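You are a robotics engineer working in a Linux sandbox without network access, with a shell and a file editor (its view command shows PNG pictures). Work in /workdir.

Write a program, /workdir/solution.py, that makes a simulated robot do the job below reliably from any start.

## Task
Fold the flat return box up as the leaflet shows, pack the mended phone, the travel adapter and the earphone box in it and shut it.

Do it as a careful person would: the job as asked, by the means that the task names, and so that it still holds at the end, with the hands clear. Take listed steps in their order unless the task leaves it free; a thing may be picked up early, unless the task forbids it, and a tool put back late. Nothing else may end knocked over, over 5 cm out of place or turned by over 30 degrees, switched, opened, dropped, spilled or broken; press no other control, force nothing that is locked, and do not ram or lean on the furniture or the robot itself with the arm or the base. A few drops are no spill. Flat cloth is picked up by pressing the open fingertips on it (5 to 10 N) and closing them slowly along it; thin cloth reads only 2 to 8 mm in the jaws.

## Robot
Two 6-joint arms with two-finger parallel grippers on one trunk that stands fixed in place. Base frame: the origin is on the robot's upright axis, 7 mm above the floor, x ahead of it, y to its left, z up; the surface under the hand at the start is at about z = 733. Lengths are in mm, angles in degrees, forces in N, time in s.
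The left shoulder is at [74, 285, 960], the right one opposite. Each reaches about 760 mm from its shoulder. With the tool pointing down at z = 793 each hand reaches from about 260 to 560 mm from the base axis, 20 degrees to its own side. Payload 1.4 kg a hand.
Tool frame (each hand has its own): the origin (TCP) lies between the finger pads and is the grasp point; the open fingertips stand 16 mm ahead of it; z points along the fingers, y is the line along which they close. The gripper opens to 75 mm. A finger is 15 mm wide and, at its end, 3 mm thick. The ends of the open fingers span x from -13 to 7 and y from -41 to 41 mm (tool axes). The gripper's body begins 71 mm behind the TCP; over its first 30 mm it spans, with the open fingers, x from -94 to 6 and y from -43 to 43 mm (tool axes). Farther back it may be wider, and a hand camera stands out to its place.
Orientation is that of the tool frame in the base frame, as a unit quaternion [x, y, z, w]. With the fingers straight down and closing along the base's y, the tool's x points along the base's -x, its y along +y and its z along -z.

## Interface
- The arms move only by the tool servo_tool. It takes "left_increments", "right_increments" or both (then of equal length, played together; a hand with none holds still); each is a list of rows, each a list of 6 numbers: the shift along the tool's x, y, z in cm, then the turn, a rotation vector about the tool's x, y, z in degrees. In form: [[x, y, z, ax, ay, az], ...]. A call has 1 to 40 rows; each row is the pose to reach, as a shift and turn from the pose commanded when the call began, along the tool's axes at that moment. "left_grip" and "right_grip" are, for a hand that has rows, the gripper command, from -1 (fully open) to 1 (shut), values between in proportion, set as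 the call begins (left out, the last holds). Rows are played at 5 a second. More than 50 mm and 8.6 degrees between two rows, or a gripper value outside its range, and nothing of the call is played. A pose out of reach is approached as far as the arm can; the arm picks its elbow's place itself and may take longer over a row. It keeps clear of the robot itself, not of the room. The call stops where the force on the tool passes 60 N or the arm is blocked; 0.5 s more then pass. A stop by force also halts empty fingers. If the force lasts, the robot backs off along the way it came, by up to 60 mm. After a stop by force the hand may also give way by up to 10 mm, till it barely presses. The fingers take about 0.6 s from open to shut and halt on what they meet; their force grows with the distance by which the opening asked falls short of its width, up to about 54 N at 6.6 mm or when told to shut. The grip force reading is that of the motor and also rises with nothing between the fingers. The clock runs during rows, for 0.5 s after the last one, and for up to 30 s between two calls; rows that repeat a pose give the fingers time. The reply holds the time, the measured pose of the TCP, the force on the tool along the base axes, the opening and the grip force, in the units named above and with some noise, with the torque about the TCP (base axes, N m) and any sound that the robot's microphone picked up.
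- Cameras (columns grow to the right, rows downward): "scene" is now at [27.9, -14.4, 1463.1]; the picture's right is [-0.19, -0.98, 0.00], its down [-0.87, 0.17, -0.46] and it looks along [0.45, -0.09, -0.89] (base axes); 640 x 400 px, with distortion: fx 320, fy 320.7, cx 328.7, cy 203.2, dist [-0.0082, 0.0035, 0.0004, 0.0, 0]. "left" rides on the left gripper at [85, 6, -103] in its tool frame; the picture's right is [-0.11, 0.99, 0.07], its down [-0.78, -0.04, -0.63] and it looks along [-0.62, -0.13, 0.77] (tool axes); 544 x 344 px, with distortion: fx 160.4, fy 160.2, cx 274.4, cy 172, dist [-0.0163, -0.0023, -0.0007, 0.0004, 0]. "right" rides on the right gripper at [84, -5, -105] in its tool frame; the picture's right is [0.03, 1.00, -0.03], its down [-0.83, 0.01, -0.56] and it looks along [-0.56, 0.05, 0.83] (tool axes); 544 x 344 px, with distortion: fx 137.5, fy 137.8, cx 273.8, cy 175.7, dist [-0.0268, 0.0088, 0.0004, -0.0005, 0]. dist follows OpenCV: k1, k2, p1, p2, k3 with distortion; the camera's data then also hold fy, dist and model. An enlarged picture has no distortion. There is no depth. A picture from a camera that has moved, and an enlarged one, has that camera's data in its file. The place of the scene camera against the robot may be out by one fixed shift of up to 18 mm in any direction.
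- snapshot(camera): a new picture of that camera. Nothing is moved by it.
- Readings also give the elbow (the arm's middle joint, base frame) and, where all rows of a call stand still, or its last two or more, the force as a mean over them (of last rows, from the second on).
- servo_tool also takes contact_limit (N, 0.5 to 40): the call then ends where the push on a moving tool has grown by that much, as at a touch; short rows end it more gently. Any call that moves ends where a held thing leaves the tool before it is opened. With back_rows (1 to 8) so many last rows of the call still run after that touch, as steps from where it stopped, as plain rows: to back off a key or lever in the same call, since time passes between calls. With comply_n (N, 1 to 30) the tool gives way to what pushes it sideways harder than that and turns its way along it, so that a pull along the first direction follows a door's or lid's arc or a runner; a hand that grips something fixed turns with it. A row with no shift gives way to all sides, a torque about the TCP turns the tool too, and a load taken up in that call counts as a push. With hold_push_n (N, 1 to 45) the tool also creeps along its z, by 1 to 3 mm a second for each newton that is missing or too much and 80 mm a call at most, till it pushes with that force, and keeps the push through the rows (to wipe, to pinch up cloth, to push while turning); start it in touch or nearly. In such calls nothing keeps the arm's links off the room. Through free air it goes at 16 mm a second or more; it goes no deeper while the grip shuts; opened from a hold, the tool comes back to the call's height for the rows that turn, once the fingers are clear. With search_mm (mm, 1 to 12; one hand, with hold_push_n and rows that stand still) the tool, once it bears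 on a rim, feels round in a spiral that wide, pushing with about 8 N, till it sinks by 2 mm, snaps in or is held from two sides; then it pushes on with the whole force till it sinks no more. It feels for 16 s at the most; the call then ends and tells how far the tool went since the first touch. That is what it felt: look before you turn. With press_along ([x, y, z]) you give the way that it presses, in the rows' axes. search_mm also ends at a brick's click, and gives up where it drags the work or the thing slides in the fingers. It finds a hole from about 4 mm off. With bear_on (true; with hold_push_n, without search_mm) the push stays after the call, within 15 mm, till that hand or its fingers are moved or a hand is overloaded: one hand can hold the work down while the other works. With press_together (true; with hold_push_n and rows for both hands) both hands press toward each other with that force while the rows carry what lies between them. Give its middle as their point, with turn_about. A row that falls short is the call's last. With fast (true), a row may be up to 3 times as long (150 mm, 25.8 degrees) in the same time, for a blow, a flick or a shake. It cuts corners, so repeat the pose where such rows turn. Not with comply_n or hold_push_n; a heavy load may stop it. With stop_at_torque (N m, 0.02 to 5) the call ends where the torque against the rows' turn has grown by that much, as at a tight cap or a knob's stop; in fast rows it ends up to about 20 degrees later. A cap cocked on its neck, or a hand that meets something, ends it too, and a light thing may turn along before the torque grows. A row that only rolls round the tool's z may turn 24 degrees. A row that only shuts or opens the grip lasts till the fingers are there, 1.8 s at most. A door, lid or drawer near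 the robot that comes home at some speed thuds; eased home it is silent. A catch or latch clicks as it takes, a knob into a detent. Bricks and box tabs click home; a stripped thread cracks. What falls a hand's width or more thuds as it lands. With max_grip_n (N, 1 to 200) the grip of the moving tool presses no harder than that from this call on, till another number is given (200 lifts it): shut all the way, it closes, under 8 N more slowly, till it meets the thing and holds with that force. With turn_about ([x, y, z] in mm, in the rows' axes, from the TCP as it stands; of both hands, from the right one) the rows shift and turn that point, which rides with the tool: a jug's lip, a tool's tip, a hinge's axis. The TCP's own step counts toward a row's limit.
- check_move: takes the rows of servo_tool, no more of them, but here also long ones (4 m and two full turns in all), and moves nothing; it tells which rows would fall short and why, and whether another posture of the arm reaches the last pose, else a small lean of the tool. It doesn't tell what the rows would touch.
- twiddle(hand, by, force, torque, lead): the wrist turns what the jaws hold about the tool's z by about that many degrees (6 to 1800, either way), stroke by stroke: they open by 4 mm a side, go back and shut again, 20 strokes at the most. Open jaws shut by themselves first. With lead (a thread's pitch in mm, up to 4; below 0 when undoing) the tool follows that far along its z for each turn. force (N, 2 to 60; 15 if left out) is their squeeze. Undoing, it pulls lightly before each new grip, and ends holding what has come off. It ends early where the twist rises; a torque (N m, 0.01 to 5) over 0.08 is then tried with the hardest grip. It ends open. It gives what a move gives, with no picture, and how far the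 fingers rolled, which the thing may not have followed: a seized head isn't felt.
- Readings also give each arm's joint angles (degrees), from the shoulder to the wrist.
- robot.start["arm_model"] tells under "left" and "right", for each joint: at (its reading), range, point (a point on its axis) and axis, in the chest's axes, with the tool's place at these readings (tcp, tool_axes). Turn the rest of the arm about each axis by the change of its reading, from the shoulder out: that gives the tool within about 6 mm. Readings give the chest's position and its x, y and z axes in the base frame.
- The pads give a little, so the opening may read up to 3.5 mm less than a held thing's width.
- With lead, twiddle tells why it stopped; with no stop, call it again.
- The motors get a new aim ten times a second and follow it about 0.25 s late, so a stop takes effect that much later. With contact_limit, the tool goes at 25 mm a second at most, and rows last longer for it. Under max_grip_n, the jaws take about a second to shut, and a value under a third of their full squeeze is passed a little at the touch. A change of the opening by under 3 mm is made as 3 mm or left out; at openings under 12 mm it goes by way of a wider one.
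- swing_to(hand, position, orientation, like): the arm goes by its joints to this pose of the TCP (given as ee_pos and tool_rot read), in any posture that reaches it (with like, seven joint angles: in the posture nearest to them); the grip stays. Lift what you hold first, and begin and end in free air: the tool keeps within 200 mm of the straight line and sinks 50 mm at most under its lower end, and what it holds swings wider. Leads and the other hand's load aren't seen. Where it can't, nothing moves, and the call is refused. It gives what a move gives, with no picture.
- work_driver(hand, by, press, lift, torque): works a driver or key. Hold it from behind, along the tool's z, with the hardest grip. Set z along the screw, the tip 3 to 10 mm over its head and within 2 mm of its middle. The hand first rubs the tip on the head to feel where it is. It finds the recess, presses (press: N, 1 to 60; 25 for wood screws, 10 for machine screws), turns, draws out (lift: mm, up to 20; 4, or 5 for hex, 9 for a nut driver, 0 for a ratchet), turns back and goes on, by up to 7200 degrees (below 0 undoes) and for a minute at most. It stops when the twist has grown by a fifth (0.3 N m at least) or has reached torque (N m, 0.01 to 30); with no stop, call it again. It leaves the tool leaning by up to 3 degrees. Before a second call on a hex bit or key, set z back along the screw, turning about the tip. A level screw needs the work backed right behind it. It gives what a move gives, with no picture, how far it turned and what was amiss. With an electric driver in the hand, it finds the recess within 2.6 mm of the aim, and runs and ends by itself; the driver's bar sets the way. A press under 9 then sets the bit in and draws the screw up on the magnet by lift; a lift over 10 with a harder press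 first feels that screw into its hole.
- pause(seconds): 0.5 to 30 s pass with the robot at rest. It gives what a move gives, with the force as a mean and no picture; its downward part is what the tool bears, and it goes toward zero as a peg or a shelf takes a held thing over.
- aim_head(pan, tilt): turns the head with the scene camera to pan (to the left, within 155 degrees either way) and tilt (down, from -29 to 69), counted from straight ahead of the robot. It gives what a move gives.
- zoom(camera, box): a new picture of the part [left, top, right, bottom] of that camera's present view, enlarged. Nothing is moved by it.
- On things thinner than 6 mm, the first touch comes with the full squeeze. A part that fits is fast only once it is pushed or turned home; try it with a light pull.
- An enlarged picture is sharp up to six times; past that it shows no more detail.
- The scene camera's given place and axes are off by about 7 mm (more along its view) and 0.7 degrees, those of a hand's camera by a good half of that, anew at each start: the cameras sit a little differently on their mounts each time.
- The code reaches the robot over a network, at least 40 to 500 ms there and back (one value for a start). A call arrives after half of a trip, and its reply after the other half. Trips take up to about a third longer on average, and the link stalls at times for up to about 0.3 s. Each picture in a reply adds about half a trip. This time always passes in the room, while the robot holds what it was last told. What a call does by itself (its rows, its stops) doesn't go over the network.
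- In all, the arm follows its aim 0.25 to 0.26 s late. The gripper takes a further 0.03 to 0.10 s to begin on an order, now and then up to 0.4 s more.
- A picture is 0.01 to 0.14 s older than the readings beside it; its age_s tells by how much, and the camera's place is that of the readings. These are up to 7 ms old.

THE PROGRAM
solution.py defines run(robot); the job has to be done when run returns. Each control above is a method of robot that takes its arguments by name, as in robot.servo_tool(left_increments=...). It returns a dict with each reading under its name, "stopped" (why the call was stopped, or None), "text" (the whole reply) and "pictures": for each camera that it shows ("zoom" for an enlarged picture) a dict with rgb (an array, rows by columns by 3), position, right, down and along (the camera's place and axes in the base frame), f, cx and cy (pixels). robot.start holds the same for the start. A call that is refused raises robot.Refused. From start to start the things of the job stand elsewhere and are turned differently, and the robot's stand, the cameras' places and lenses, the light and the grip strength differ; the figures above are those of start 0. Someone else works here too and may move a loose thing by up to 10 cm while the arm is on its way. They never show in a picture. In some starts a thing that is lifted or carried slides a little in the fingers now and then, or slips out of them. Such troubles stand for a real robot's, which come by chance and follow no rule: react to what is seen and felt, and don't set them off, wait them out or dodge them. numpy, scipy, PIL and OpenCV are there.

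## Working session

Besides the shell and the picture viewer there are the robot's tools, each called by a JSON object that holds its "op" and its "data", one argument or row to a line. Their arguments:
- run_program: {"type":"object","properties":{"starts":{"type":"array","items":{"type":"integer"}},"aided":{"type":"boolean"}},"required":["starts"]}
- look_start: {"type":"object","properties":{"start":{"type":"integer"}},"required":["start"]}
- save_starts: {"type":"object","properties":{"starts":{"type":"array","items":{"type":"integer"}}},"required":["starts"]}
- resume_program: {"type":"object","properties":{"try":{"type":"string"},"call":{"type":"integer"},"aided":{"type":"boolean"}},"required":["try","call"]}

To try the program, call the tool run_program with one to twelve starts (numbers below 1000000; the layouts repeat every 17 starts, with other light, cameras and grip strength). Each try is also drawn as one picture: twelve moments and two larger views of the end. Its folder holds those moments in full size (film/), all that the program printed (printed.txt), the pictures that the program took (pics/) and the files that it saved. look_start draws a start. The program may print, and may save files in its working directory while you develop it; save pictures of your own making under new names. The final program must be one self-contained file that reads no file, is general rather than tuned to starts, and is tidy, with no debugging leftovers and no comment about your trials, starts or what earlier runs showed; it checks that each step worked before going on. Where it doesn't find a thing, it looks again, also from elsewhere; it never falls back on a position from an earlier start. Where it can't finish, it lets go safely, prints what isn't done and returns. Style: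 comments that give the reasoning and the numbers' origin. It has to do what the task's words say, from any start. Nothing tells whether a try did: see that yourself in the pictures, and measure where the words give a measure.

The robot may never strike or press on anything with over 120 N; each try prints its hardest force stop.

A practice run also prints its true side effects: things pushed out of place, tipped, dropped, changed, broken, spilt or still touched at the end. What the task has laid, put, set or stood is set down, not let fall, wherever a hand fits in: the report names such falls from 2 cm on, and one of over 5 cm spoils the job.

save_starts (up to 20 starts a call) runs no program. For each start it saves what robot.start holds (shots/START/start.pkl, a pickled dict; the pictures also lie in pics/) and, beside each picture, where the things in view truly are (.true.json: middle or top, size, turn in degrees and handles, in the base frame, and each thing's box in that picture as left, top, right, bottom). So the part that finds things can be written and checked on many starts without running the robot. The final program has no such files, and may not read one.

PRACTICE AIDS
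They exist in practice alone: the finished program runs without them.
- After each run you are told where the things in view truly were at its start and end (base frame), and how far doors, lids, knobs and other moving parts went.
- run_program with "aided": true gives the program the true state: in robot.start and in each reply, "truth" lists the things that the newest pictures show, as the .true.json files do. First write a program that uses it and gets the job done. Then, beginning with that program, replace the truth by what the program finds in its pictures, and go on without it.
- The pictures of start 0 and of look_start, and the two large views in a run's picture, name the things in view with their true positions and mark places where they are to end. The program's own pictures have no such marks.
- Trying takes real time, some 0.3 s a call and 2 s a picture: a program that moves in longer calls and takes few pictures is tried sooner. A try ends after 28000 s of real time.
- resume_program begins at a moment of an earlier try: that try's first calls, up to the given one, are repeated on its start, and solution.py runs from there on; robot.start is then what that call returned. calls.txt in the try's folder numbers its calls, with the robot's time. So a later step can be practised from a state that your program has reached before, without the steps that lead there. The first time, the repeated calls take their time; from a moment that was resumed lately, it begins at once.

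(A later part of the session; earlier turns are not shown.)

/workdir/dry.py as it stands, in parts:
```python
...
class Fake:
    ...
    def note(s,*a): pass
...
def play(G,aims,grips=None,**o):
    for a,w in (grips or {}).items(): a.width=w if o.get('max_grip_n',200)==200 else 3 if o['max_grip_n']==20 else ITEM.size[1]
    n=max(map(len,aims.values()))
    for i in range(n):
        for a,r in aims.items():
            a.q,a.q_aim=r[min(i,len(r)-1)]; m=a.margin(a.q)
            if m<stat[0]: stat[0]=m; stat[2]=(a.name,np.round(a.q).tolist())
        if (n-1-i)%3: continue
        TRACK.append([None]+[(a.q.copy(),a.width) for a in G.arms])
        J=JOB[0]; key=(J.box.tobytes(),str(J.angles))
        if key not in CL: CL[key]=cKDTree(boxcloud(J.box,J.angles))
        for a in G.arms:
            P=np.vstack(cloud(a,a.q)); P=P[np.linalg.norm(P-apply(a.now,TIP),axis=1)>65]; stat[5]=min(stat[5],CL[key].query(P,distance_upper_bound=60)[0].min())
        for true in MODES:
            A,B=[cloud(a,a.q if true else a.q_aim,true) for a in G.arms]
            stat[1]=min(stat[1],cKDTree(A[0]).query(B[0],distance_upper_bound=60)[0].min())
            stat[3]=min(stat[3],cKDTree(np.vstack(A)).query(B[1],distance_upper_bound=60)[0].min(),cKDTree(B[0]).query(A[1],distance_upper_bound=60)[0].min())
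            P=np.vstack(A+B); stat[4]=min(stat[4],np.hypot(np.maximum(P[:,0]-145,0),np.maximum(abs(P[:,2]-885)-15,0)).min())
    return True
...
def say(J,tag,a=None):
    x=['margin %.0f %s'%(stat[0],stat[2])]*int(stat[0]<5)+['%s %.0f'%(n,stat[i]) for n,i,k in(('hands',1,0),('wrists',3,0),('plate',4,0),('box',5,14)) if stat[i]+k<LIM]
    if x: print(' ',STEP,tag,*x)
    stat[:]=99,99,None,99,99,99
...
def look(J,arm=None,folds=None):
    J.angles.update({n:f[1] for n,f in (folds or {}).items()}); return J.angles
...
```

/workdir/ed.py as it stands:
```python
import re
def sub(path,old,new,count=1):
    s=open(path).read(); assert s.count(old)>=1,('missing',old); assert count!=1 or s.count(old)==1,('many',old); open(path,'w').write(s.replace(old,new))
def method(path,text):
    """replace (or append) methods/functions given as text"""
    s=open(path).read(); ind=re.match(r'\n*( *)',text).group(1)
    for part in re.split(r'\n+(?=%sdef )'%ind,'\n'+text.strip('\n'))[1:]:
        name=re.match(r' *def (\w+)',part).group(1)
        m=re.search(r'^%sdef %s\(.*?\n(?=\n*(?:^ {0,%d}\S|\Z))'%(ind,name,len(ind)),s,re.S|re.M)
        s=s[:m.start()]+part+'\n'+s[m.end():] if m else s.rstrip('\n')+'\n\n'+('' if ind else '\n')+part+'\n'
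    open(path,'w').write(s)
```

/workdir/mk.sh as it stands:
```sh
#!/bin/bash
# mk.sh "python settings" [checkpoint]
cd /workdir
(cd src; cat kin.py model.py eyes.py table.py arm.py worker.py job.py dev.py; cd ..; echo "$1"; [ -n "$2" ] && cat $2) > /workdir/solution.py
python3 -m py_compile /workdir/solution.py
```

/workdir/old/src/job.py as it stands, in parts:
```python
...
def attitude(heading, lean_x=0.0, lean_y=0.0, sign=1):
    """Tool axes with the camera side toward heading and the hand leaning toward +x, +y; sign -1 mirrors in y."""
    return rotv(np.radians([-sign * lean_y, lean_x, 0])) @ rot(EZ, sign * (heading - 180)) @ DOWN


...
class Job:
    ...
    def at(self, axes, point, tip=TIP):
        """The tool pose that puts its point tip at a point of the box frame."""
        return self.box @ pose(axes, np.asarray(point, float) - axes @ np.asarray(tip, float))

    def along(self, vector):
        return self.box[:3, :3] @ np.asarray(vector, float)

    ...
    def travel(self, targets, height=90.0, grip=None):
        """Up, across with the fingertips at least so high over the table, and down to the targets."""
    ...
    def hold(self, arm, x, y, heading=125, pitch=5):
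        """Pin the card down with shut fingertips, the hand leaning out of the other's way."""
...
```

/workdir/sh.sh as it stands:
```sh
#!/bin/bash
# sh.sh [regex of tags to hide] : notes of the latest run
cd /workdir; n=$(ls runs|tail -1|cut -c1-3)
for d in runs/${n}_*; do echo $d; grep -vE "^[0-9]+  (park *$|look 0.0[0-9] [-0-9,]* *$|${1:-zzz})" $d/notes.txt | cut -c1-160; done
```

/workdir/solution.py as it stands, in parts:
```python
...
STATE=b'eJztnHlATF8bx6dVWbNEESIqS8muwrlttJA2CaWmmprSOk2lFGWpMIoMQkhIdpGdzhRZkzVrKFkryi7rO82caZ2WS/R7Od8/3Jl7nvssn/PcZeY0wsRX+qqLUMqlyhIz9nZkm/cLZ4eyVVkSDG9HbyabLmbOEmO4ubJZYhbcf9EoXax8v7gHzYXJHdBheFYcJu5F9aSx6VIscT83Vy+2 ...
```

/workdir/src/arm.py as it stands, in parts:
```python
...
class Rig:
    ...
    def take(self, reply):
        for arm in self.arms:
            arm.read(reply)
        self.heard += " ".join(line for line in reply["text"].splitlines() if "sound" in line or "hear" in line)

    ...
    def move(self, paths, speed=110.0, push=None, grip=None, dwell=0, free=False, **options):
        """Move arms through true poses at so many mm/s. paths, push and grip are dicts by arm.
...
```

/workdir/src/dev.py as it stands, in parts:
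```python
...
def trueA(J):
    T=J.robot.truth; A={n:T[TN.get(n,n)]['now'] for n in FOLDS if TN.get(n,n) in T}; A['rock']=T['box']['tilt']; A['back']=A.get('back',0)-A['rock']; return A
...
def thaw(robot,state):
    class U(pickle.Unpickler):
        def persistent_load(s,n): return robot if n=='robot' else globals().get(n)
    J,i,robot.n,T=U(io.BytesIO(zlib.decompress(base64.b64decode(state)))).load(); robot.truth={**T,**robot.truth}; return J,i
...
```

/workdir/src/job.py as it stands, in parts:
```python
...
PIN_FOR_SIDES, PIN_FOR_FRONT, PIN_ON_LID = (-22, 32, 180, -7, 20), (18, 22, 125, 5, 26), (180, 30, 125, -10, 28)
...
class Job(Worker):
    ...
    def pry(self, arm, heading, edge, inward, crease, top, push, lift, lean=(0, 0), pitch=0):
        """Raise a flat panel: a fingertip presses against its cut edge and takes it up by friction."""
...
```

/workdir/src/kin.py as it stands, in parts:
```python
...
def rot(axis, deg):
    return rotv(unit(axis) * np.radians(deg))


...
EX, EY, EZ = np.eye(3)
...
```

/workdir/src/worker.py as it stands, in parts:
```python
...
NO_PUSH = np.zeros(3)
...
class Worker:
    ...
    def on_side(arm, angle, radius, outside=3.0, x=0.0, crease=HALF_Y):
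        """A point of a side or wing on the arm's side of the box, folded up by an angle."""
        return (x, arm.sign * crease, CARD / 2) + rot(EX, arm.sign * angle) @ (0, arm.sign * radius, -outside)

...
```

```bash
cd /workdir && PYTHONPATH=. python3 - <<'E'
from ed import *
method('src/job.py','''
    def fold_side(self, arm, top=142, force=7.5, waits=(10,)):
        s = arm.sign

        def place(angle, radius=31.0):
            return self.at(attitude(180, 0, np.clip(65 - 0.3 * angle, 20, 35), s), self.on_side(arm, angle, radius))
        self.travel({arm: place(6, 62)}, height=0, grip=0)
        steps = [(2, 56, 0, -3), (3, 44, 3, -3), (25, 33, 4, 3), (45, 31, 3, 5), (70, 30, 1, 6), (95, 30, 1, 6), (120, 30, 1, 6.5), (top, 30, 1, force)]
        self.rig.move({arm: [place(a, r) for a, r, _, _ in steps]},
                      push={arm: [self.along(rot(EX, s * a) @ (0, -s * inward, turning)) for a, _, inward, turning in steps]}, speed=45)
        self.say("side", arm)  # DEV
        for w in waits:
            self.rig.take(self.robot.pause(seconds=w))
        self.say("side", arm)  # DEV
        self.rig.move({arm: [place(120), place(85), place(55, 35), place(40, 60)]}, push={arm: NO_PUSH}, speed=70)
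''')
sub('dry.py','    n=max(map(len,aims.values()))','    n=max(map(len,aims.values()),default=0)')
E
cat > exp/f2.py <<'E'
def main(robot):
    J,_=thaw(robot,STATE); L,R=J.rig.arms; J.hold(R,*PIN_FOR_SIDES)
    J.pry(L, 180, (-15, 140.6), (0, -1), "left side", 45, 14.0, 6.5)
    for k in (dict(waits=()),dict(waits=(10,)),dict(waits=(30,)),dict(waits=(30,30,30)),dict(waits=(10,),force=16)):
        J.fold_side(L,**k); J.look(); robot.note(k,trueA(J)['left side'])
    J.rig.take(robot.pause(seconds=30)); J.look(); robot.note(trueA(J)['left side'])
E
./mk.sh "$(cat exp/f2.py)" runs/048_start21/ck_01_125.txt
```

```text
(no output)
```

{"op": "resume_program", "data": {
  "try": "048_start21",
  "call": 125,
  "aided": true
}}

```text
start 21: the program ran to its end; ended at 253 s after 16 calls; force stops 0; side effects: pb box is still touched; picture: runs/051_start21/film.png
truly, at the start (base frame, mm): flat return box middle [418.0, -38.0, 739.0], turned -88.0 degrees; mended phone middle [517.0, 209.0, 746.0], turned -16.0 degrees; flat return box inside top [419.0, -38.0, 741.0], turned -88.0 degrees; travel adapter middle [469.0, -274.0, 749.0], turned 77.0 degrees; earphone box middle [380.0, -263.0, 748.0], turned -22.0 degrees; flat return box left front ear middle [316.0, 74.0, 739.0], turned to -0.0 degrees (shut 90.0, open 0.0); flat return box inner wall middle [266.0, -43.0, 739.0], turned to -0.0 degrees (shut 90.0, open 0.0); flat return box wall top middle [294.0, -42.0, 739.0], turned to -0.0 degrees (shut 90.0, open 0.0); flat return box front wall middle [322.0, -41.0, 739.0], turned to -0.0 degrees (shut 90.0, open 0.0); flat return box left side middle [414.0, 78.0, 739.0], turned to 0.0 degrees (shut 90.0, open 0.0); flat return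 box right front ear middle [324.0, -157.0, 739.0], turned to -0.0 degrees (shut 90.0, open 0.0); flat return box right side middle [422.0, -154.0, 739.0], turned to 0.0 degrees (shut 90.0, open 0.0); flat return box left back ear middle [509.0, 81.0, 739.0], turned to 0.0 degrees (shut 90.0, open 0.0); blue charging lead middle [332.0, 285.0, 740.0]; narrow blue plug middle [436.0, 229.0, 742.0], turned -77.0 degrees; flat return box back wall middle [514.0, -35.0, 739.0], turned to -0.0 degrees (shut 90.0, open 0.0)
truly, at the end (base frame, mm): flat return box middle [439.0, -7.0, 739.0], turned -90.0 degrees; mended phone middle [517.0, 209.0, 746.0], turned -16.0 degrees; flat return box inside top [440.0, -7.0, 741.0], turned -90.0 degrees; travel adapter middle [469.0, -274.0, 749.0], turned 77.0 degrees; earphone box middle [380.0, -263.0, 748.0], turned -22.0 degrees; flat return box left side middle [439.0, 93.0, 763.0], turned to 70.2 degrees (shut 90.0, open 0.0); flat return box right side middle [439.0, -123.0, 739.0], turned to 0.0 degrees (shut 90.0, open 0.0); flat return box front wall middle [342.0, -7.0, 739.0], turned to 0.0 degrees (shut 90.0, open 0.0); narrow blue plug middle [436.0, 229.0, 742.0], turned -77.0 degrees; flat return box left front ear middle [341.0, 93.0, 762.0], turned to -0.4 degrees (shut 90.0, open 0.0); flat return box right front ear middle [342.0, -123.0, 739.0], turned to 0.0 degrees (shut 90.0, open 0.0); flat return box wall top middle [315.0, -7.0, 739.0], turned to -0.0 degrees (shut 90.0, open 0.0); flat return box left back ear middle [534.0, 93.0, 762.0], turned to -0.4 degrees (shut 90.0, open 0.0); flat return box back wall middle [535.0, -7.0, 739.0], turned to 0.0 degrees (shut 90.0, open 0.0); flat return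 box inner wall middle [287.0, -7.0, 739.0], turned to -0.0 degrees (shut 90.0, open 0.0); flat return box right back ear middle [535.0, -123.0, 739.0], turned to 0.0 degrees (shut 90.0, open 0.0)
truly, parts that move: flat return box left front ear turns from 90 (shut) to 0 (open) degrees: -0 at the start, -4.6 to -0 on the way, -0.4 at the end; flat return box inner wall turns from 90 (shut) to 0 (open) degrees: -0 at the start, -0 to -0 on the way, -0 at the end; flat return box wall top turns from 90 (shut) to 0 (open) degrees: -0 at the start, -0 to -0 on the way, -0 at the end; flat return box front wall turns from 90 (shut) to 0 (open) degrees: -0 at the start, -0 to -0 on the way, 0 at the end; flat return box left side turns from 90 (shut) to 0 (open) degrees: 0 at the start, 0 to 137.7 on the way, 70.2 at the end; flat return box right front ear turns from 90 (shut) to 0 (open) degrees: -0 at the start, -0 to -0 on the way, 0 at the end; flat return box right side turns from 90 (shut) to 0 (open) degrees: 0 at the start, 0 to 0 on the way, 0 at the end; flat return box left back ear turns from 90 (shut) to 0 (open) degrees: 0 at the start, -4.6 to 0 on the way, -0.4 at the end
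```

```bash
cd /workdir && ./sh.sh
```

```text
runs/051_start21
128  hold r -29,-34,-2 F 2,-9,30 
133  open l -17,149,-3 F -2,6,13 w13 
135  pry l -14,74,41 F 1,0,-1 w14 ls=12 
136  let go l -18,93,50 F 3,0,0 w14 
138  side l 4,62,27 F -2,5,8 ls=138 lfe=-5 lbe=-5 
138  side l 4,62,27 F -2,5,8 
140  look 0.21 1,-1,0
141  look 0.23 1,-2,0
141 EXC Failed('the box does not look as it should') run:1624 main:1632 look:868
```

```bash
cd /workdir && ls && wc -l src/*.py && cat mk.sh sh.sh && cat exp/f2.py
```

```text
__pycache__
an1.py
cal1.py
cal2.py
cal3.py
cal4.py
cal5.py
dry.py
ed.py
exp
geo.py
lay.py
lg.py
mk.sh
mont.py
off.py
old
ortho.py
pics
reach.py
runs
scan.py
sh.sh
shots
solution.py
src
start0
stops.py
t.py
t1.py
t2.py
t3.py
t4.py
tr.py
  284 src/arm.py
   77 src/dev.py
  265 src/eyes.py
  512 src/job.py
  130 src/kin.py
   86 src/model.py
   31 src/table.py
  242 src/worker.py
 1627 total
#!/bin/bash
# mk.sh "python settings" [checkpoint]
cd /workdir
(cd src; cat kin.py model.py eyes.py table.py arm.py worker.py job.py dev.py; cd ..; echo "$1"; [ -n "$2" ] && cat $2) > /workdir/solution.py
python3 -m py_compile /workdir/solution.py
#!/bin/bash
# sh.sh [regex of tags to hide] : notes of the latest run
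cd /workdir; n=$(ls runs|tail -1|cut -c1-3)
for d in runs/${n}_*; do echo $d; grep -vE "^[0-9]+  (park *$|look 0.0[0-9] [-0-9,]* *$|${1:-zzz})" $d/notes.txt | cut -c1-160; done
def main(robot):
    J,_=thaw(robot,STATE); L,R=J.rig.arms; J.hold(R,*PIN_FOR_SIDES)
    J.pry(L, 180, (-15, 140.6), (0, -1), "left side", 45, 14.0, 6.5)
    for k in (dict(waits=()),dict(waits=(10,)),dict(waits=(30,)),dict(waits=(30,30,30)),dict(waits=(10,),force=16)):
        J.fold_side(L,**k); J.look(); robot.note(k,trueA(J)['left side'])
    J.rig.take(robot.pause(seconds=30)); J.look(); robot.note(trueA(J)['left side'])
```

```bash
cd /workdir && cat src/worker.py
```

```text
# ---------------------------------------------------------------- looking, and moves that all steps use
HOLD = 36.0          # N on the card: with a friction of 0.45 on the table it withstands the prying finger
NO_PUSH = np.zeros(3)
# Poses for pictures of the blank, spread like those of the folding: fingertip (mm from the box), heading, leans.
SURVEY_POSES = [((-20, 20, 90), 180, 0, 0), ((-30, 110, 70), 180, 0, 35), ((-70, 60, 70), 120, -25, 10), ((20, 30, 70), 240, 10, 10),
                ((-40, -50, 70), 160, -10, 20), ((60, 100, 80), 210, 5, -5), ((-80, 20, 60), 170, -18, 0), ((110, 30, 70), 100, -10, 30)]


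def attitude(heading, lean_x=0.0, lean_y=0.0, sign=1):
    """Tool axes with the camera side toward heading and the hand leaning toward +x, +y; sign -1 mirrors in y."""
    return rotv(np.radians([-sign * lean_y, lean_x, 0])) @ rot(EZ, sign * (heading - 180)) @ DOWN


def tip_at(axes, point, tip=TIP):
    """The tool pose that puts its point tip at a point."""
    return pose(axes, np.asarray(point, float) - axes @ np.asarray(tip, float))


class Worker:
    """Knows where the box is and how far each crease is folded."""

    def __init__(self, robot):
        self.robot, self.rig = robot, Rig(robot)
        self.box = flat_pose(430, -50, 740, 0)       # the middle of the search
        self.angles = dict.fromkeys(FOLDS + ["rock"], 0.0)
        self.scene_error = np.eye(4)
        self.palettes = {}
        self.overview = self.table = self.held = None

    def scene(self):
        self.overview = View(self.robot.snapshot(camera="scene")["pictures"]["scene"])
        self.overview.pose = self.overview.given @ self.scene_error
        self.palettes["scene"] = palette(self.overview, self.box[2, 3])
        return Sight(self.overview, *self.palettes["scene"])

    def zoom(self, points, margin):
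        """An enlarged scene picture of these points and so many mm around them."""
        pixels = self.overview.project(np.reshape(points, (-1, 1, 3)) + margin * np.r_[np.eye(3), -np.eye(3)]).reshape(-1, 2)
        size = self.overview.size
        corners = np.r_[np.clip(pixels.min(0), 0, size - 40), np.clip(pixels.max(0), 40, size)]
        view = View(self.robot.zoom(camera="scene", box=[int(c) for c in corners])["pictures"]["zoom"])
        view.pose = view.given @ self.scene_error
        return Sight(view, *self.palettes["scene"])

    def hand_sight(self, arm):
        return Sight(self.rig.hand_view(arm), *self.palettes[arm.name])

    def corners(self, angles):
        return np.vstack([apply(self.box @ t, CORNERS[name]) for name, t in panel_poses(angles).items()])

    def rise(self, name):
        """How high a panel reaches over the table."""
        return apply(panel_poses(self.angles)[name], CORNERS[name])[:, 2].max()

    def look(self, arm=None, folds=None):
        """Find the box anew, and the folds given as name: (least, expected, most).

        From above a fold hardly shows, so the camera of a free hand beside it helps.
        """
        folds = folds or {}
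        guess = {**self.angles, **{name: f[1] for name, f in folds.items()}}
        close = [self.hand_sight(arm)] if arm else []
        for shift, turn in ((20, 8), (140, 50)):          # the second search is for a box that has been moved
            scene = self.zoom(self.corners(guess), shift + 10)
            _, box, angles = fit_box([scene] + close, self.box, guess, {name: f[::2] for name, f in folds.items()}, shift, turn)
            self.saw(scene, close, box, angles, folds, guess)  # DEV
            if scene.misfit(box, angles) < 0.12:
                self.box, self.angles = box, angles
                return angles
        raise Failed("the box does not look as it should")

    def find_blank(self):
        """Find the flat blank. Its known size and level lie also correct the scene camera and give the table's height."""
        self.park(*self.rig.arms)
        for pan, tilt in ((-4, 61), (20, 58), (-28, 58)):
            self.rig.take(self.robot.aim_head(pan=pan, tilt=tilt))
            sight = self.scene()
            fits = [fit_box([sight], flat_pose(430, 8 * pan, self.box[2, 3], yaw), {}, {}, 220, 55) for yaw in (0, 90, 180, 270)]
            self.box = max(fits, key=lambda fit: fit[0])[1]
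            if sight.misfit(self.box, {}) > 0.25:
                continue
            view = self.zoom(self.corners({}), 25).view
            found = locate_camera(view, inv(self.box) @ view.pose)
            if found:
                seen = view.given @ inv(found[0])
                self.box = flat_pose(*seen[:3, 3], yaw_of(seen))
                self.scene_error = inv(view.given) @ self.box @ found[0]
                sight.view.pose = sight.view.given @ self.scene_error
                self.table = Table(sight, self.box)
                self.zero()  # DEV
                return
        raise Failed("the flat box is not to be seen")

    def calibrate(self, poses):
        """Learn each arm's reading errors from its camera's pictures of the flat blank."""
        before = self.box
        for arm in self.rig.arms:
            arm.sightings, misses = [], []
            for point, *turn in poses:
                target = tip_at(attitude(*turn, arm.sign), self.box[:3, 3] + np.multiply(point, (1, arm.sign, 1)))
                if not self.can_reach(arm, target):
                    continue
                self.rig.move({arm: target}, speed=160, dwell=2, free=True)
                view = self.rig.hand_view(arm)
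                camera = inv(self.box) @ view.pose
                found = locate_camera(view, aim_at_blank(view, camera) if len(arm.sightings) < 3 else camera)
                if found:
                    self.palettes.setdefault(arm.name, palette(view, self.box[2, 3]))
                    arm.sightings.append((view.q, self.box @ found[0], found[1]))
                    misses = arm.calibrate()
            self.robot.note(arm.name, np.array(misses), arm.errors[:9])  # DEV
            self.park(arm)
            if np.sum(np.less(misses, 3)) < len(poses) / 2:          # in standard deviations
                raise Failed(f"the {arm.name} hand's pictures of the flat box don't agree")
        self.look()
        if gap(before, self.box)[0] > 4:
            raise Failed("the flat box moved while it was measured")

    @property
    def facing(self):
        """1 if the lid points away from the robot, -1 if the box lies the other way round."""
        return 1 if self.box[0, 0] >= 0 else -1

    @property
    def frame(self):
        """The box frame, turned half round if need be: the two sides are alike either way."""
        return self.box @ np.diag([self.facing, self.facing, 1, 1])

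    def side_of(self, arm):
        return "left side" if arm.sign == self.facing else "right side"

    def at(self, axes, point, tip=TIP):
        """Like tip_at, with axes and point in the box frame."""
        return self.frame @ tip_at(axes, point, tip)

    def along(self, vector):
        return self.frame[:3, :3] @ np.asarray(vector, float)

    def tip(self, arm):
        return apply(inv(self.frame) @ arm.now, TIP)

    @staticmethod
    def can_reach(arm, target):
        """Within the joints' ranges, and with camera and wrist off the shoulder plate (x under 145, z about 885)."""
        parts = apply(target, [(90, 0, -122), (-44, 0, -165)])
        clear = np.hypot(np.maximum(parts[:, 0] - 145, 0), parts[:, 2] - 885) > (50, 85)
        return clear.all() and arm.margin(arm.reach(target, arm.q_goal)) > 5

    def is_at(self, place, within_x, within_y, within_yaw):
        off = inv(place) @ self.box
        return abs(off[0, 3]) < within_x and abs(off[1, 3]) < within_y and abs(yaw_of(off)) < within_yaw

    @staticmethod
    def on_side(arm, angle, radius, outside=3.0, x=0.0, crease=HALF_Y):
        """A point of a side or wing on the arm's side of the box, folded up by an angle."""
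        return (x, arm.sign * crease, CARD / 2) + rot(EX, arm.sign * angle) @ (0, arm.sign * radius, -outside)

    def raised(self, tool, height):
        return shifted(tool, EZ * max(0.0, self.box[2, 3] + height - apply(tool, TIP)[2]))

    def travel(self, targets, height=90.0, grip=None):
        """Up, across with the fingertips at least so high over the table, and down to the targets."""
        paths = {arm: [self.raised(arm.goal, height), self.raised(target, height), target] for arm, target in targets.items()}
        self.rig.move(paths, speed=160, push=dict.fromkeys(targets, NO_PUSH),
                      grip=None if grip is None else dict.fromkeys(targets, grip), dwell=1)

    def park(self, *arms):
        """Out of the scene camera's view of the table, by a way that keeps each hand off its own upper arm."""
        parked = {arm: pose(attitude(195, sign=arm.sign), (250, arm.sign * 375, 930)) for arm in arms}
        paths = {}
        for arm, target in parked.items():
            if gap(arm.goal, target)[0] > 30:
                up = self.raised(arm.goal, 120)
                paths[arm] = [up, shifted(blend(up, target, 0.4), max(0.0, 340 - up[0, 3]) * EX), target]
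        self.rig.move(paths, speed=180, push=dict.fromkeys(arms, NO_PUSH), grip=dict.fromkeys(arms, 0))
        self.say("park")  # DEV

    def let_up(self, arm, by=(0, 0, 30)):
        """Take the push off where the hand is, then move away."""
        if self.held and self.held[0] is arm:
            self.held = None
        here = arm.stay()
        self.rig.move({arm: [here, shifted(here, self.along(by))]}, push={arm: NO_PUSH}, speed=70)
        if arm.adrift:
            self.rig.anchor(arm)

    def release(self):
        if self.held:
            self.let_up(self.held[0], (0, 0, 50))

    def back_off(self):
        """After trouble: both hands let go and draw back upward, a hand near the trunk first away from it."""
        self.rig.move({arm: arm.stay() for arm in self.rig.arms}, push=dict.fromkeys(self.rig.arms, NO_PUSH),
                      grip={arm: max(20, arm.width) for arm in self.rig.arms}, dwell=3, max_grip_n=200)
        for arm in self.rig.arms:
            self.rig.move({arm: shifted(arm.goal, np.multiply(arm.goal[0, 3] < 280, (20, 0, 15)))})
            self.let_up(arm, (0, 0, np.clip(200 - self.tip(arm)[2], 0, 70)))

    def hold(self, arm, x, y, *turn):
        """Pin the card down with shut fingertips, the hand leaning out of the other's way."""
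        if self.held == (arm, x, y):
            return
        self.release()
        axes, other = attitude(*turn, arm.sign), self.rig.other(arm)
        self.travel({arm: self.at(axes, (x, arm.sign * y, 30)),
                     other: self.at(attitude(180, 0, 15, other.sign), (max(x - 60, -20), other.sign * 170, 90))}, grip=0)
        self.rig.move({arm: self.at(axes, (x, arm.sign * y, 0))}, speed=45)
        self.rig.move({arm: arm.now}, push={arm: HOLD * self.along((0, -0.3 * arm.sign, -1))}, dwell=1)
        self.held = (arm, x, y)
        self.say("hold", arm)  # DEV
        self.look()
        if np.linalg.norm(self.tip(arm) - (x, arm.sign * y, 0)) > 20:
            raise Failed("the finger does not pin the card where it should")

    def bring(self, x, borne):
        """Carry the box by a raised side to the place for the next step, unless it is there."""
        for _ in range(4):
            # A box that lies the wrong way round takes two turns: the wrist rolls 130 degrees.
            to = self.table.station(x, borne, 0 if self.facing > 0 else -50)
            if self.is_at(to, 12, 25, 6):
                return
            arm = self.rig.left if -90 < yaw_of(self.box) < -15 else self.rig.right
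            angle = self.angles[self.side_of(arm)]
            grasp = self.at(attitude(180, 0, 90 - angle, arm.sign), self.on_side(arm, angle, 29, 0))
            self.release()
            self.park(self.rig.other(arm))
            self.travel({arm: shifted(grasp, 35 * EZ)}, grip=40)
            self.rig.move({arm: grasp}, speed=60, dwell=1)
            self.rig.move({arm: grasp}, grip={arm: 0}, dwell=5, max_grip_n=20)
            self.say("pinch", arm)  # DEV
            # It turns about the middle of the whole sheet, and then high enough to pass over the items.
            middle, held = pose(p=(58, 0, 0)), inv(self.box) @ arm.now
            lift = (38 if gap(self.box, to)[1] > 20 else 6) * EZ
            path = [shifted(blend(self.box @ middle, to @ middle, s) @ inv(middle) @ held, lift) for s in np.linspace(0, 1, 7)]
            self.box = to
            self.rig.move({arm: path + [to @ held]}, speed=70, dwell=1)
            self.say("brought", arm)  # DEV
            self.rig.move({arm: arm.goal}, grip={arm: 30}, dwell=3, max_grip_n=200)
            self.park(arm)
            self.look(None, {name: (0, self.angles[name], 100) for name in FOLDS if "side" in name})
```

```bash
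cd /workdir && sed -n 1,270p src/job.py
```

```text
# ---------------------------------------------------------------- the job
# How far ahead the box stands (mm), and which of its points must be over the table. The hands work between the
# shoulder plate (x = 230) and the end of their reach (630), so the box comes nearer for the work on its lid.
FOR_SIDES, FOR_FRONT, FOR_LID, FOR_SHUTTING = (430, -40), (430, -205), (325, 30), (420, -100)
# Where the other hand pins the card meanwhile (x, y, heading, leans), clear of the working hand and the raised panels.
PIN_FOR_SIDES, PIN_FOR_FRONT, PIN_ON_LID = (-22, 32, 180, -7, 20), (18, 22, 125, 5, 26), (180, 30, 125, -10, 28)
MATCH = 1.5          # of 2: an item that lies free scores above this
GRASP_HEIGHT = 8.0   # mm: the fingertips stay above the cables that lie beside the phone
RAISED = 13.0        # mm: a fingertip gets under an edge that stands so high


class Job(Worker):
    """The steps. Each returns whether a look confirmed it, and may be called again."""

    attempt = 0

    def square_up(self):
        """Lay the blank square to the robot, and calibrate the arms there."""
        self.find_blank()
        to = self.table.station(*FOR_SIDES, 0 if self.facing > 0 else 180)
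        if not self.is_at(to, 15, 15, 7):
            self.calibrate(SURVEY_POSES[:3])
            for _ in range(4):
                if not self.is_at(to, 12, 12, 5):
                    self.shove(to)
            self.find_blank()
        self.calibrate(SURVEY_POSES)
        return self.is_at(to, 25, 25, 10)

    def side_up(self, arm):
        name = self.side_of(arm)
        self.hold(self.rig.other(arm), *PIN_FOR_SIDES)
        if self.rise(name) < RAISED:
            self.pry(arm, 180, (-15, arm.sign * 140.6), (0, -arm.sign), arm.name + " side", 45, 16.0, 5.0)
            self.look(arm, {name: (0, 20, 60)})
        if self.rise(name) >= RAISED:
            self.fold_side(arm)
            self.look(arm, {name: (0, 88, 110)})
        return self.angles[name] > 75

    def ear_in(self, arm, end):
        side, name = arm.name + " side", f"{arm.name} {end} ear"
        self.bring(*FOR_SIDES)
        self.hold(self.rig.other(arm), *PIN_FOR_SIDES)
        self.fold_ear(arm, end)
        return self.look(arm, {side: (55, self.angles[side], 105), name: (0, 78, 105)})[name] > 48

    def front_up(self):
        arm, holder = self.rig.arms
        walls = {name: (50, self.angles[name], 95) for name in FOLDS if "side" in name or "front ear" in name}
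        self.bring(*FOR_FRONT)
        self.hold(holder, *PIN_FOR_FRONT)
        if self.rise("inner") < RAISED:
            self.pry(arm, 90, (-176, arm.sign * 54), (1, 0), "front", 50, 13.0, 4.0, (10, 25))
            self.look(arm, {"front": (0, 15, 50), "top": (0, 15, 50)})
        if self.rise("inner") >= RAISED:
            self.roll_front(arm)
            self.park(arm, holder)
            self.look(None, {**walls, "front": (0, 90, 95), "top": (0, 81, 95), "inner": (0, 98, 100)})
        # Unless the tabs are in their slots, the wall springs half way back.
        return self.angles["front"] > 78 and self.rise("inner") < 60

    def back_up(self):
        arm, holder = self.rig.arms
        self.bring(*FOR_LID)
        self.hold(holder, *PIN_ON_LID)
        self.fold_back(arm)
        return self.look(arm, {"rock": (0, 44, 70)})["rock"] > 33

    def wing_in(self, arm):
        name = arm.name + " wing"
        self.hold(self.rig.other(arm), *PIN_ON_LID)
        if self.rise(name) < RAISED:
            self.pry(arm, 180, (182, arm.sign * 127.7), (0, -arm.sign), name, 55, 12.0, 5.5, pitch=-10)
            self.look(arm, {name: (0, 25, 60)})
        if self.rise(name) >= RAISED:
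            self.fold_wing(arm)
            self.look(arm, {name: (0, 83, 105)})
        return self.angles[name] > 72

    def flap_in(self):
        arm, holder = self.rig.arms
        self.hold(holder, *PIN_ON_LID)
        if self.rise("flap") < RAISED:
            self.pry(arm, 90, (293.5, arm.sign * 58), (-1, 0), "flap", 55, 15.0, 6.5, (30, 30), pitch=-3)
            self.look(arm, {"flap": (0, 25, 60)})
        if self.rise("flap") >= RAISED:
            self.fold_flap(arm)
            self.look(arm, {"flap": (0, 53, 90)})
        return self.angles["flap"] > 42

    def look_at_lid(self):
        """The left hand's camera sees the open lid in profile."""
        arm = self.rig.left
        self.travel({arm: self.at(attitude(100, 0, 25), (60, 150, 110))}, height=110, grip=0)
        return self.look(arm, {"rock": (0, 0, 60), "back": (0, 42, 95), "lid": (-15, self.angles["lid"], 100), "flap": (20, 53, 100)})

    def stand_tray(self):
        arm, other = self.rig.arms
        self.release()
        self.park(other)
        self.right_tray(arm)
        self.angles.update(back=self.angles["back"] + self.angles["rock"], rock=0.0)
        self.let_up(arm, (0, 0, 70))
        self.look(arm, {"back": (0, 42, 95)})
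        self.bring(*FOR_SHUTTING)
        angles = self.look_at_lid()
        return angles["rock"] < 8 and angles["back"] > 25

    def pry(self, arm, heading, edge, inward, crease, top, push, lift, lean=(0, 0), pitch=0):
        """Raise a flat panel: a fingertip presses against its cut edge and takes it up by friction."""
        rig, holder = self.rig, self.rig.other(arm)
        edge, inward = np.array([*edge, 0.0]), np.array([*inward, 0.0])
        axes = rot(np.cross(inward, EZ), 2.5) @ attitude(heading, pitch, lean[0], arm.sign)
        self.travel({arm: self.at(axes, edge - 9 * inward + 25 * EZ)}, height=65, grip=0)
        rig.move({arm: self.at(axes, edge - 9 * inward - 2 * EZ)}, speed=40, dwell=1)
        brace = HOLD * self.along((0, -0.15 * holder.sign, -1)) - self.along(0.6 * push * inward)
        rig.move({arm: shifted(arm.stay(), self.along(2 * inward - EZ)), holder: holder.goal},
                 push={arm: self.along(4 * inward - 8 * EZ), holder: brace})
        rig.move({arm: arm.goal}, grip={arm: 14}, dwell=4)
        self.say("open", arm)  # DEV
        start = self.tip(arm)
        arm.stay()
        _, point, axis, _ = PANELS[crease]
        path, forces = [self.at(axes, start + inward)], [self.along(push * inward - 7 * EZ)]
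        for angle in np.r_[0.5, 2, 5, np.arange(10, top + 1, 5)]:
            turn = turn_about(axis, (*point, 0), angle)
            tilt = (lean[1] - lean[0]) * np.clip((angle - 10) / (top - 10), 0, 1)
            path.append(self.at(rot(EX, -arm.sign * tilt) @ axes, start + apply(turn, edge) - edge))
            fade = np.interp(angle, (5, 20, 55), (1, 0.6 if crease == "front" else 0.9, 0.4))
            forces.append(self.along(turn[:3, :3] @ (fade * push * inward + lift * min(1.0, 0.1 + angle / 22) * EZ)))
        for part in (slice(0, 3), slice(3, None)):
            if FINE:  # DEV
                for p, f in zip(path[part], forces[part]): rig.move({arm: p}, push={arm: f}, speed=60); self.say("fine", arm)  # DEV
                continue  # DEV
            rig.move({arm: path[part]}, push={arm: forces[part]}, speed=60)
        self.say("pry", arm)  # DEV
        self.let_up(arm, turn[:3, :3] @ (-22 * inward - 8 * EZ))
        self.say("let go", arm)  # DEV

    def fold_side(self, arm, top=142, force=7.5, waits=(10,)):
        s = arm.sign

        def place(angle, radius=31.0):
            return self.at(attitude(180, 0, np.clip(65 - 0.3 * angle, 20, 35), s), self.on_side(arm, angle, radius))
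        self.travel({arm: place(6, 62)}, height=0, grip=0)
        steps = [(2, 56, 0, -3), (3, 44, 3, -3), (25, 33, 4, 3), (45, 31, 3, 5), (70, 30, 1, 6), (95, 30, 1, 6), (120, 30, 1, 6.5), (top, 30, 1, force)]
        self.rig.move({arm: [place(a, r) for a, r, _, _ in steps]},
                      push={arm: [self.along(rot(EX, s * a) @ (0, -s * inward, turning)) for a, _, inward, turning in steps]}, speed=45)
        self.say("side", arm)  # DEV
        for w in waits:
            self.rig.take(self.robot.pause(seconds=w))
        self.say("side", arm)  # DEV
        self.rig.move({arm: [place(120), place(85), place(55, 35), place(40, 60)]}, push={arm: NO_PUSH}, speed=70)

    def fold_ear(self, arm, end):
        s, e = arm.sign, -1 if end == "front" else 1
        side, name = arm.name + " side", f"{arm.name} {end} ear"
        path, forces = [], []
        for angle in (-35, 0, 25, 50, 75, 100, 118, 135):
            part = np.clip(angle / 100, 0, 1)
            axes = attitude(50, 0, 22 - 12 * part, s) if e < 0 else attitude(180 - 45 * part, -20, 25 - 10 * part, s)
            panel = panel_poses({side: min(self.angles[side], 92) - 3 * part, name: angle * 0.9})[name]
            path.append(self.at(axes, apply(panel, (e * 106, s * 120, -5))))
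            forces.append(self.along(panel[:3, 2] * 2.0 * (angle > 0)))
        self.travel({arm: path[0]}, height=80)
        self.rig.move({arm: path[1:]}, push={arm: forces[1:]}, speed=70, dwell=1)
        self.say("ear", arm)  # DEV
        self.rig.take(self.rig.robot.pause(seconds=5))
        self.rig.move({arm: path[-3:1:-1]}, push={arm: NO_PUSH}, speed=90)
        self.say("ear free", arm)  # DEV

    def roll_front(self, arm):
        rig, s = self.rig, arm.sign
        y = s * 55

        def place(x, z, width, lean=0.0):
            # The finger on the box's inner side does the pushing.
            return self.at(attitude(90, lean, 25, s), (x, y, z), (0, s * width / 2, 16))
        self.travel({arm: place(-190, 8, 0, -5)}, height=0 if self.tip(arm)[0] < -145 else 70, grip=0)
        path = [(-170, 8, -10), (-155, 35, -15), (-128, 58, -20), (-100, 74, -20)]
        rig.move({arm: [place(x, z, 0, lean) for x, z, lean in path]}, push={arm: self.along((3, 0, 0))}, speed=60)
        self.say("front up", arm)  # DEV
        for x, z, width, lean, force in ((-85, 82, 30, -20, (2, 0, 0)), (-68, 86, 64, -20, (3, 0, 0)), (-50, 86, 64, -18, (3, 0, -1)),
                                         (-36, 76, 64, -16, (3, 0, -4)), (-29, 62, 64, -14, (3, 0, -6)), (-29, 47, 58, -10, (3, 0, -9)),
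                                         (-34, 35, 45, -6, (3, 0, -10)), (-43, 25, 32, -3, (4, 0, -10)), (-54, 20, 21, 0, (4, 0, -8)),
                                         (-64, 18, 9, 0, (4, 0, -8))):
            rig.move({arm: place(x, z, width, lean)}, push={arm: self.along(force)}, grip={arm: width}, speed=45)
        self.say("roll", arm)  # DEV
        presser = rig.other(arm)
        rig.move({arm: arm.stay()}, push={arm: -7 * EZ})
        self.let_up(presser)
        axes = attitude(180, 0, 20, -s)
        self.travel({presser: self.at(axes, (-67, -s * 50, 68))}, height=80)
        self.say("above", presser)  # DEV
        rig.move({presser: self.at(axes, (-67, -s * 50, 52))}, speed=35)
        for force in (10, 20, 30, 42):
            rig.move({presser: presser.goal}, push={presser: -force * EZ}, dwell=1)
            self.say("press", presser)  # DEV
        self.let_up(presser)
        self.say("pressed", presser)  # DEV
        rig.move({arm: arm.stay()}, push={arm: NO_PUSH})
        rig.move({arm: arm.goal}, grip={arm: 40}, dwell=2)
        self.let_up(arm, (0, 0, 70))
        self.say("off", arm)  # DEV

    def fold_wing(self, arm, top=160):
        s = arm.sign

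        def place(angle, radius=27.0):
            return self.at(attitude(180, -12, np.clip(65 - 0.3 * angle, 20, 35), s),
                           (195, s * 87.2, CARD / 2) + rot(EX, s * angle) @ (0, s * radius, -3))
        self.travel({arm: place(9, 55)}, height=0)
        steps = [(12, 36, 0, 0), (25, 30, 4, 3), (45, 27, 3, 5), (70, 27, 1, 5), (95, 27, 1, 5), (115, 27, 1, 5), (138, 27, 1, 5), (top, 27, 0, 5)]
        self.rig.move({arm: [place(a, r) for a, r, _, _ in steps]},
                      push={arm: [self.along(rot(EX, s * a) @ (0, -s * inward, turning)) for a, _, inward, turning in steps]}, speed=45)
        self.say("wing", arm)  # DEV
        self.rig.move({arm: [place(110), place(80), place(50, 35), place(40, 60)]}, push={arm: NO_PUSH}, speed=70)
        self.say("wing free", arm)  # DEV

    def fold_flap(self, arm):
        s = arm.sign

        def place(angle, radius=40.0):
            return self.at(attitude(110, -6, 30, s), rot(-EY, angle) @ (radius, 0, 0) + (260.5, s * 55, -9.5))
        self.travel({arm: place(18, 54)}, height=55, grip=0)
        steps = [(22, 0, 0), (30, 4, 3), (45, 3, 4), (70, 1, 4), (100, 0, 4)]
        self.rig.move({arm: [place(a) for a, _, _ in steps]},
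                      push={arm: [self.along(rot(-EY, a) @ (-inward, 0, turning)) for a, inward, turning in steps]}, speed=45)
        self.say("flap", arm)  # DEV
        self.rig.move({arm: [place(70), place(40, 55)]}, push={arm: NO_PUSH}, speed=70)
        self.say("flap free", arm)  # DEV

    def on_flap(self, arm, back, lid, flap, overlap, away=0.0):
        """The pose with the fingers reaching so far over the flap's end, on its outer side."""
        s, slope = arm.sign, back + lid + flap
        panel = panel_poses({"back": back, "lid": lid, "flap": flap})["flap"]
        axes = attitude(95, np.interp(back + lid, (10, 55, 145, 170), (-4, -16, -16, -30)), np.interp(back + lid, (20, 70, 120, 150), (30, 42, 42, 30)), s)
        # The flank bears on the edge at first; once the flap leans forward, the tip bears on its face.
        flank = self.at(axes, apply(panel, (293.5, s * 15, 0)) + away * EX, (0, -s * (2.5 + 0.27 * overlap), 16 - overlap))
        tip = self.at(axes, apply(panel, (293.5 - overlap, s * 5, -4 - away)))
        return blend(flank, tip, np.clip((slope - 115) / 20, 0, 1))

    def swing_lid(self, arm, angles, overlap):
        """Hook over the flap's end and draw the lid through these pairs of back wall and lid angles."""
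        now, flap = (self.angles["back"], self.angles["lid"]), self.angles["flap"]
        target = self.on_flap(arm, *now, flap, overlap, 15)
        self.travel({arm: target}, height=apply(inv(self.box) @ target, TIP)[2] + overlap + 25, grip=0)
        self.rig.move({arm: self.on_flap(arm, *now, flap, overlap, -4)}, push={arm: self.along((-2, 0, 0))}, speed=50, dwell=1)
        self.say("hook", arm)  # DEV
        for a in [a for a in angles if sum(a) > sum(now) + 8]:
            target = self.on_flap(arm, *a, flap + 8, overlap)
            x, _, z = apply(inv(self.box) @ target, TIP)
            self.rig.move({arm: target}, push={arm: self.along((-1.8 * (x + HALF_X) / z, 0, -1.8))}, speed=50)
            self.say("swing", arm)  # DEV

    def plant(self, arm, x, lean):
        """Stand the shut fingers on the table against a wall of the box, as a stop for it."""
        axes, y = attitude(90, lean, 35, arm.sign), arm.sign * 3
        self.travel({arm: self.at(axes, (x + 8 * np.sign(x), y, 12))}, height=75, grip=0)
        self.rig.move({arm: [self.at(axes, (x, y, z)) for z in (9, 1)]}, speed=35, dwell=1)
        self.rig.move({arm: arm.stay()}, push={arm: -12 * EZ}, dwell=1)
        self.say("stop", arm)  # DEV

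    def shut(self):
        rig, (arm, stop) = self.rig, self.rig.arms
        self.park(stop)
        self.look_at_lid()
```

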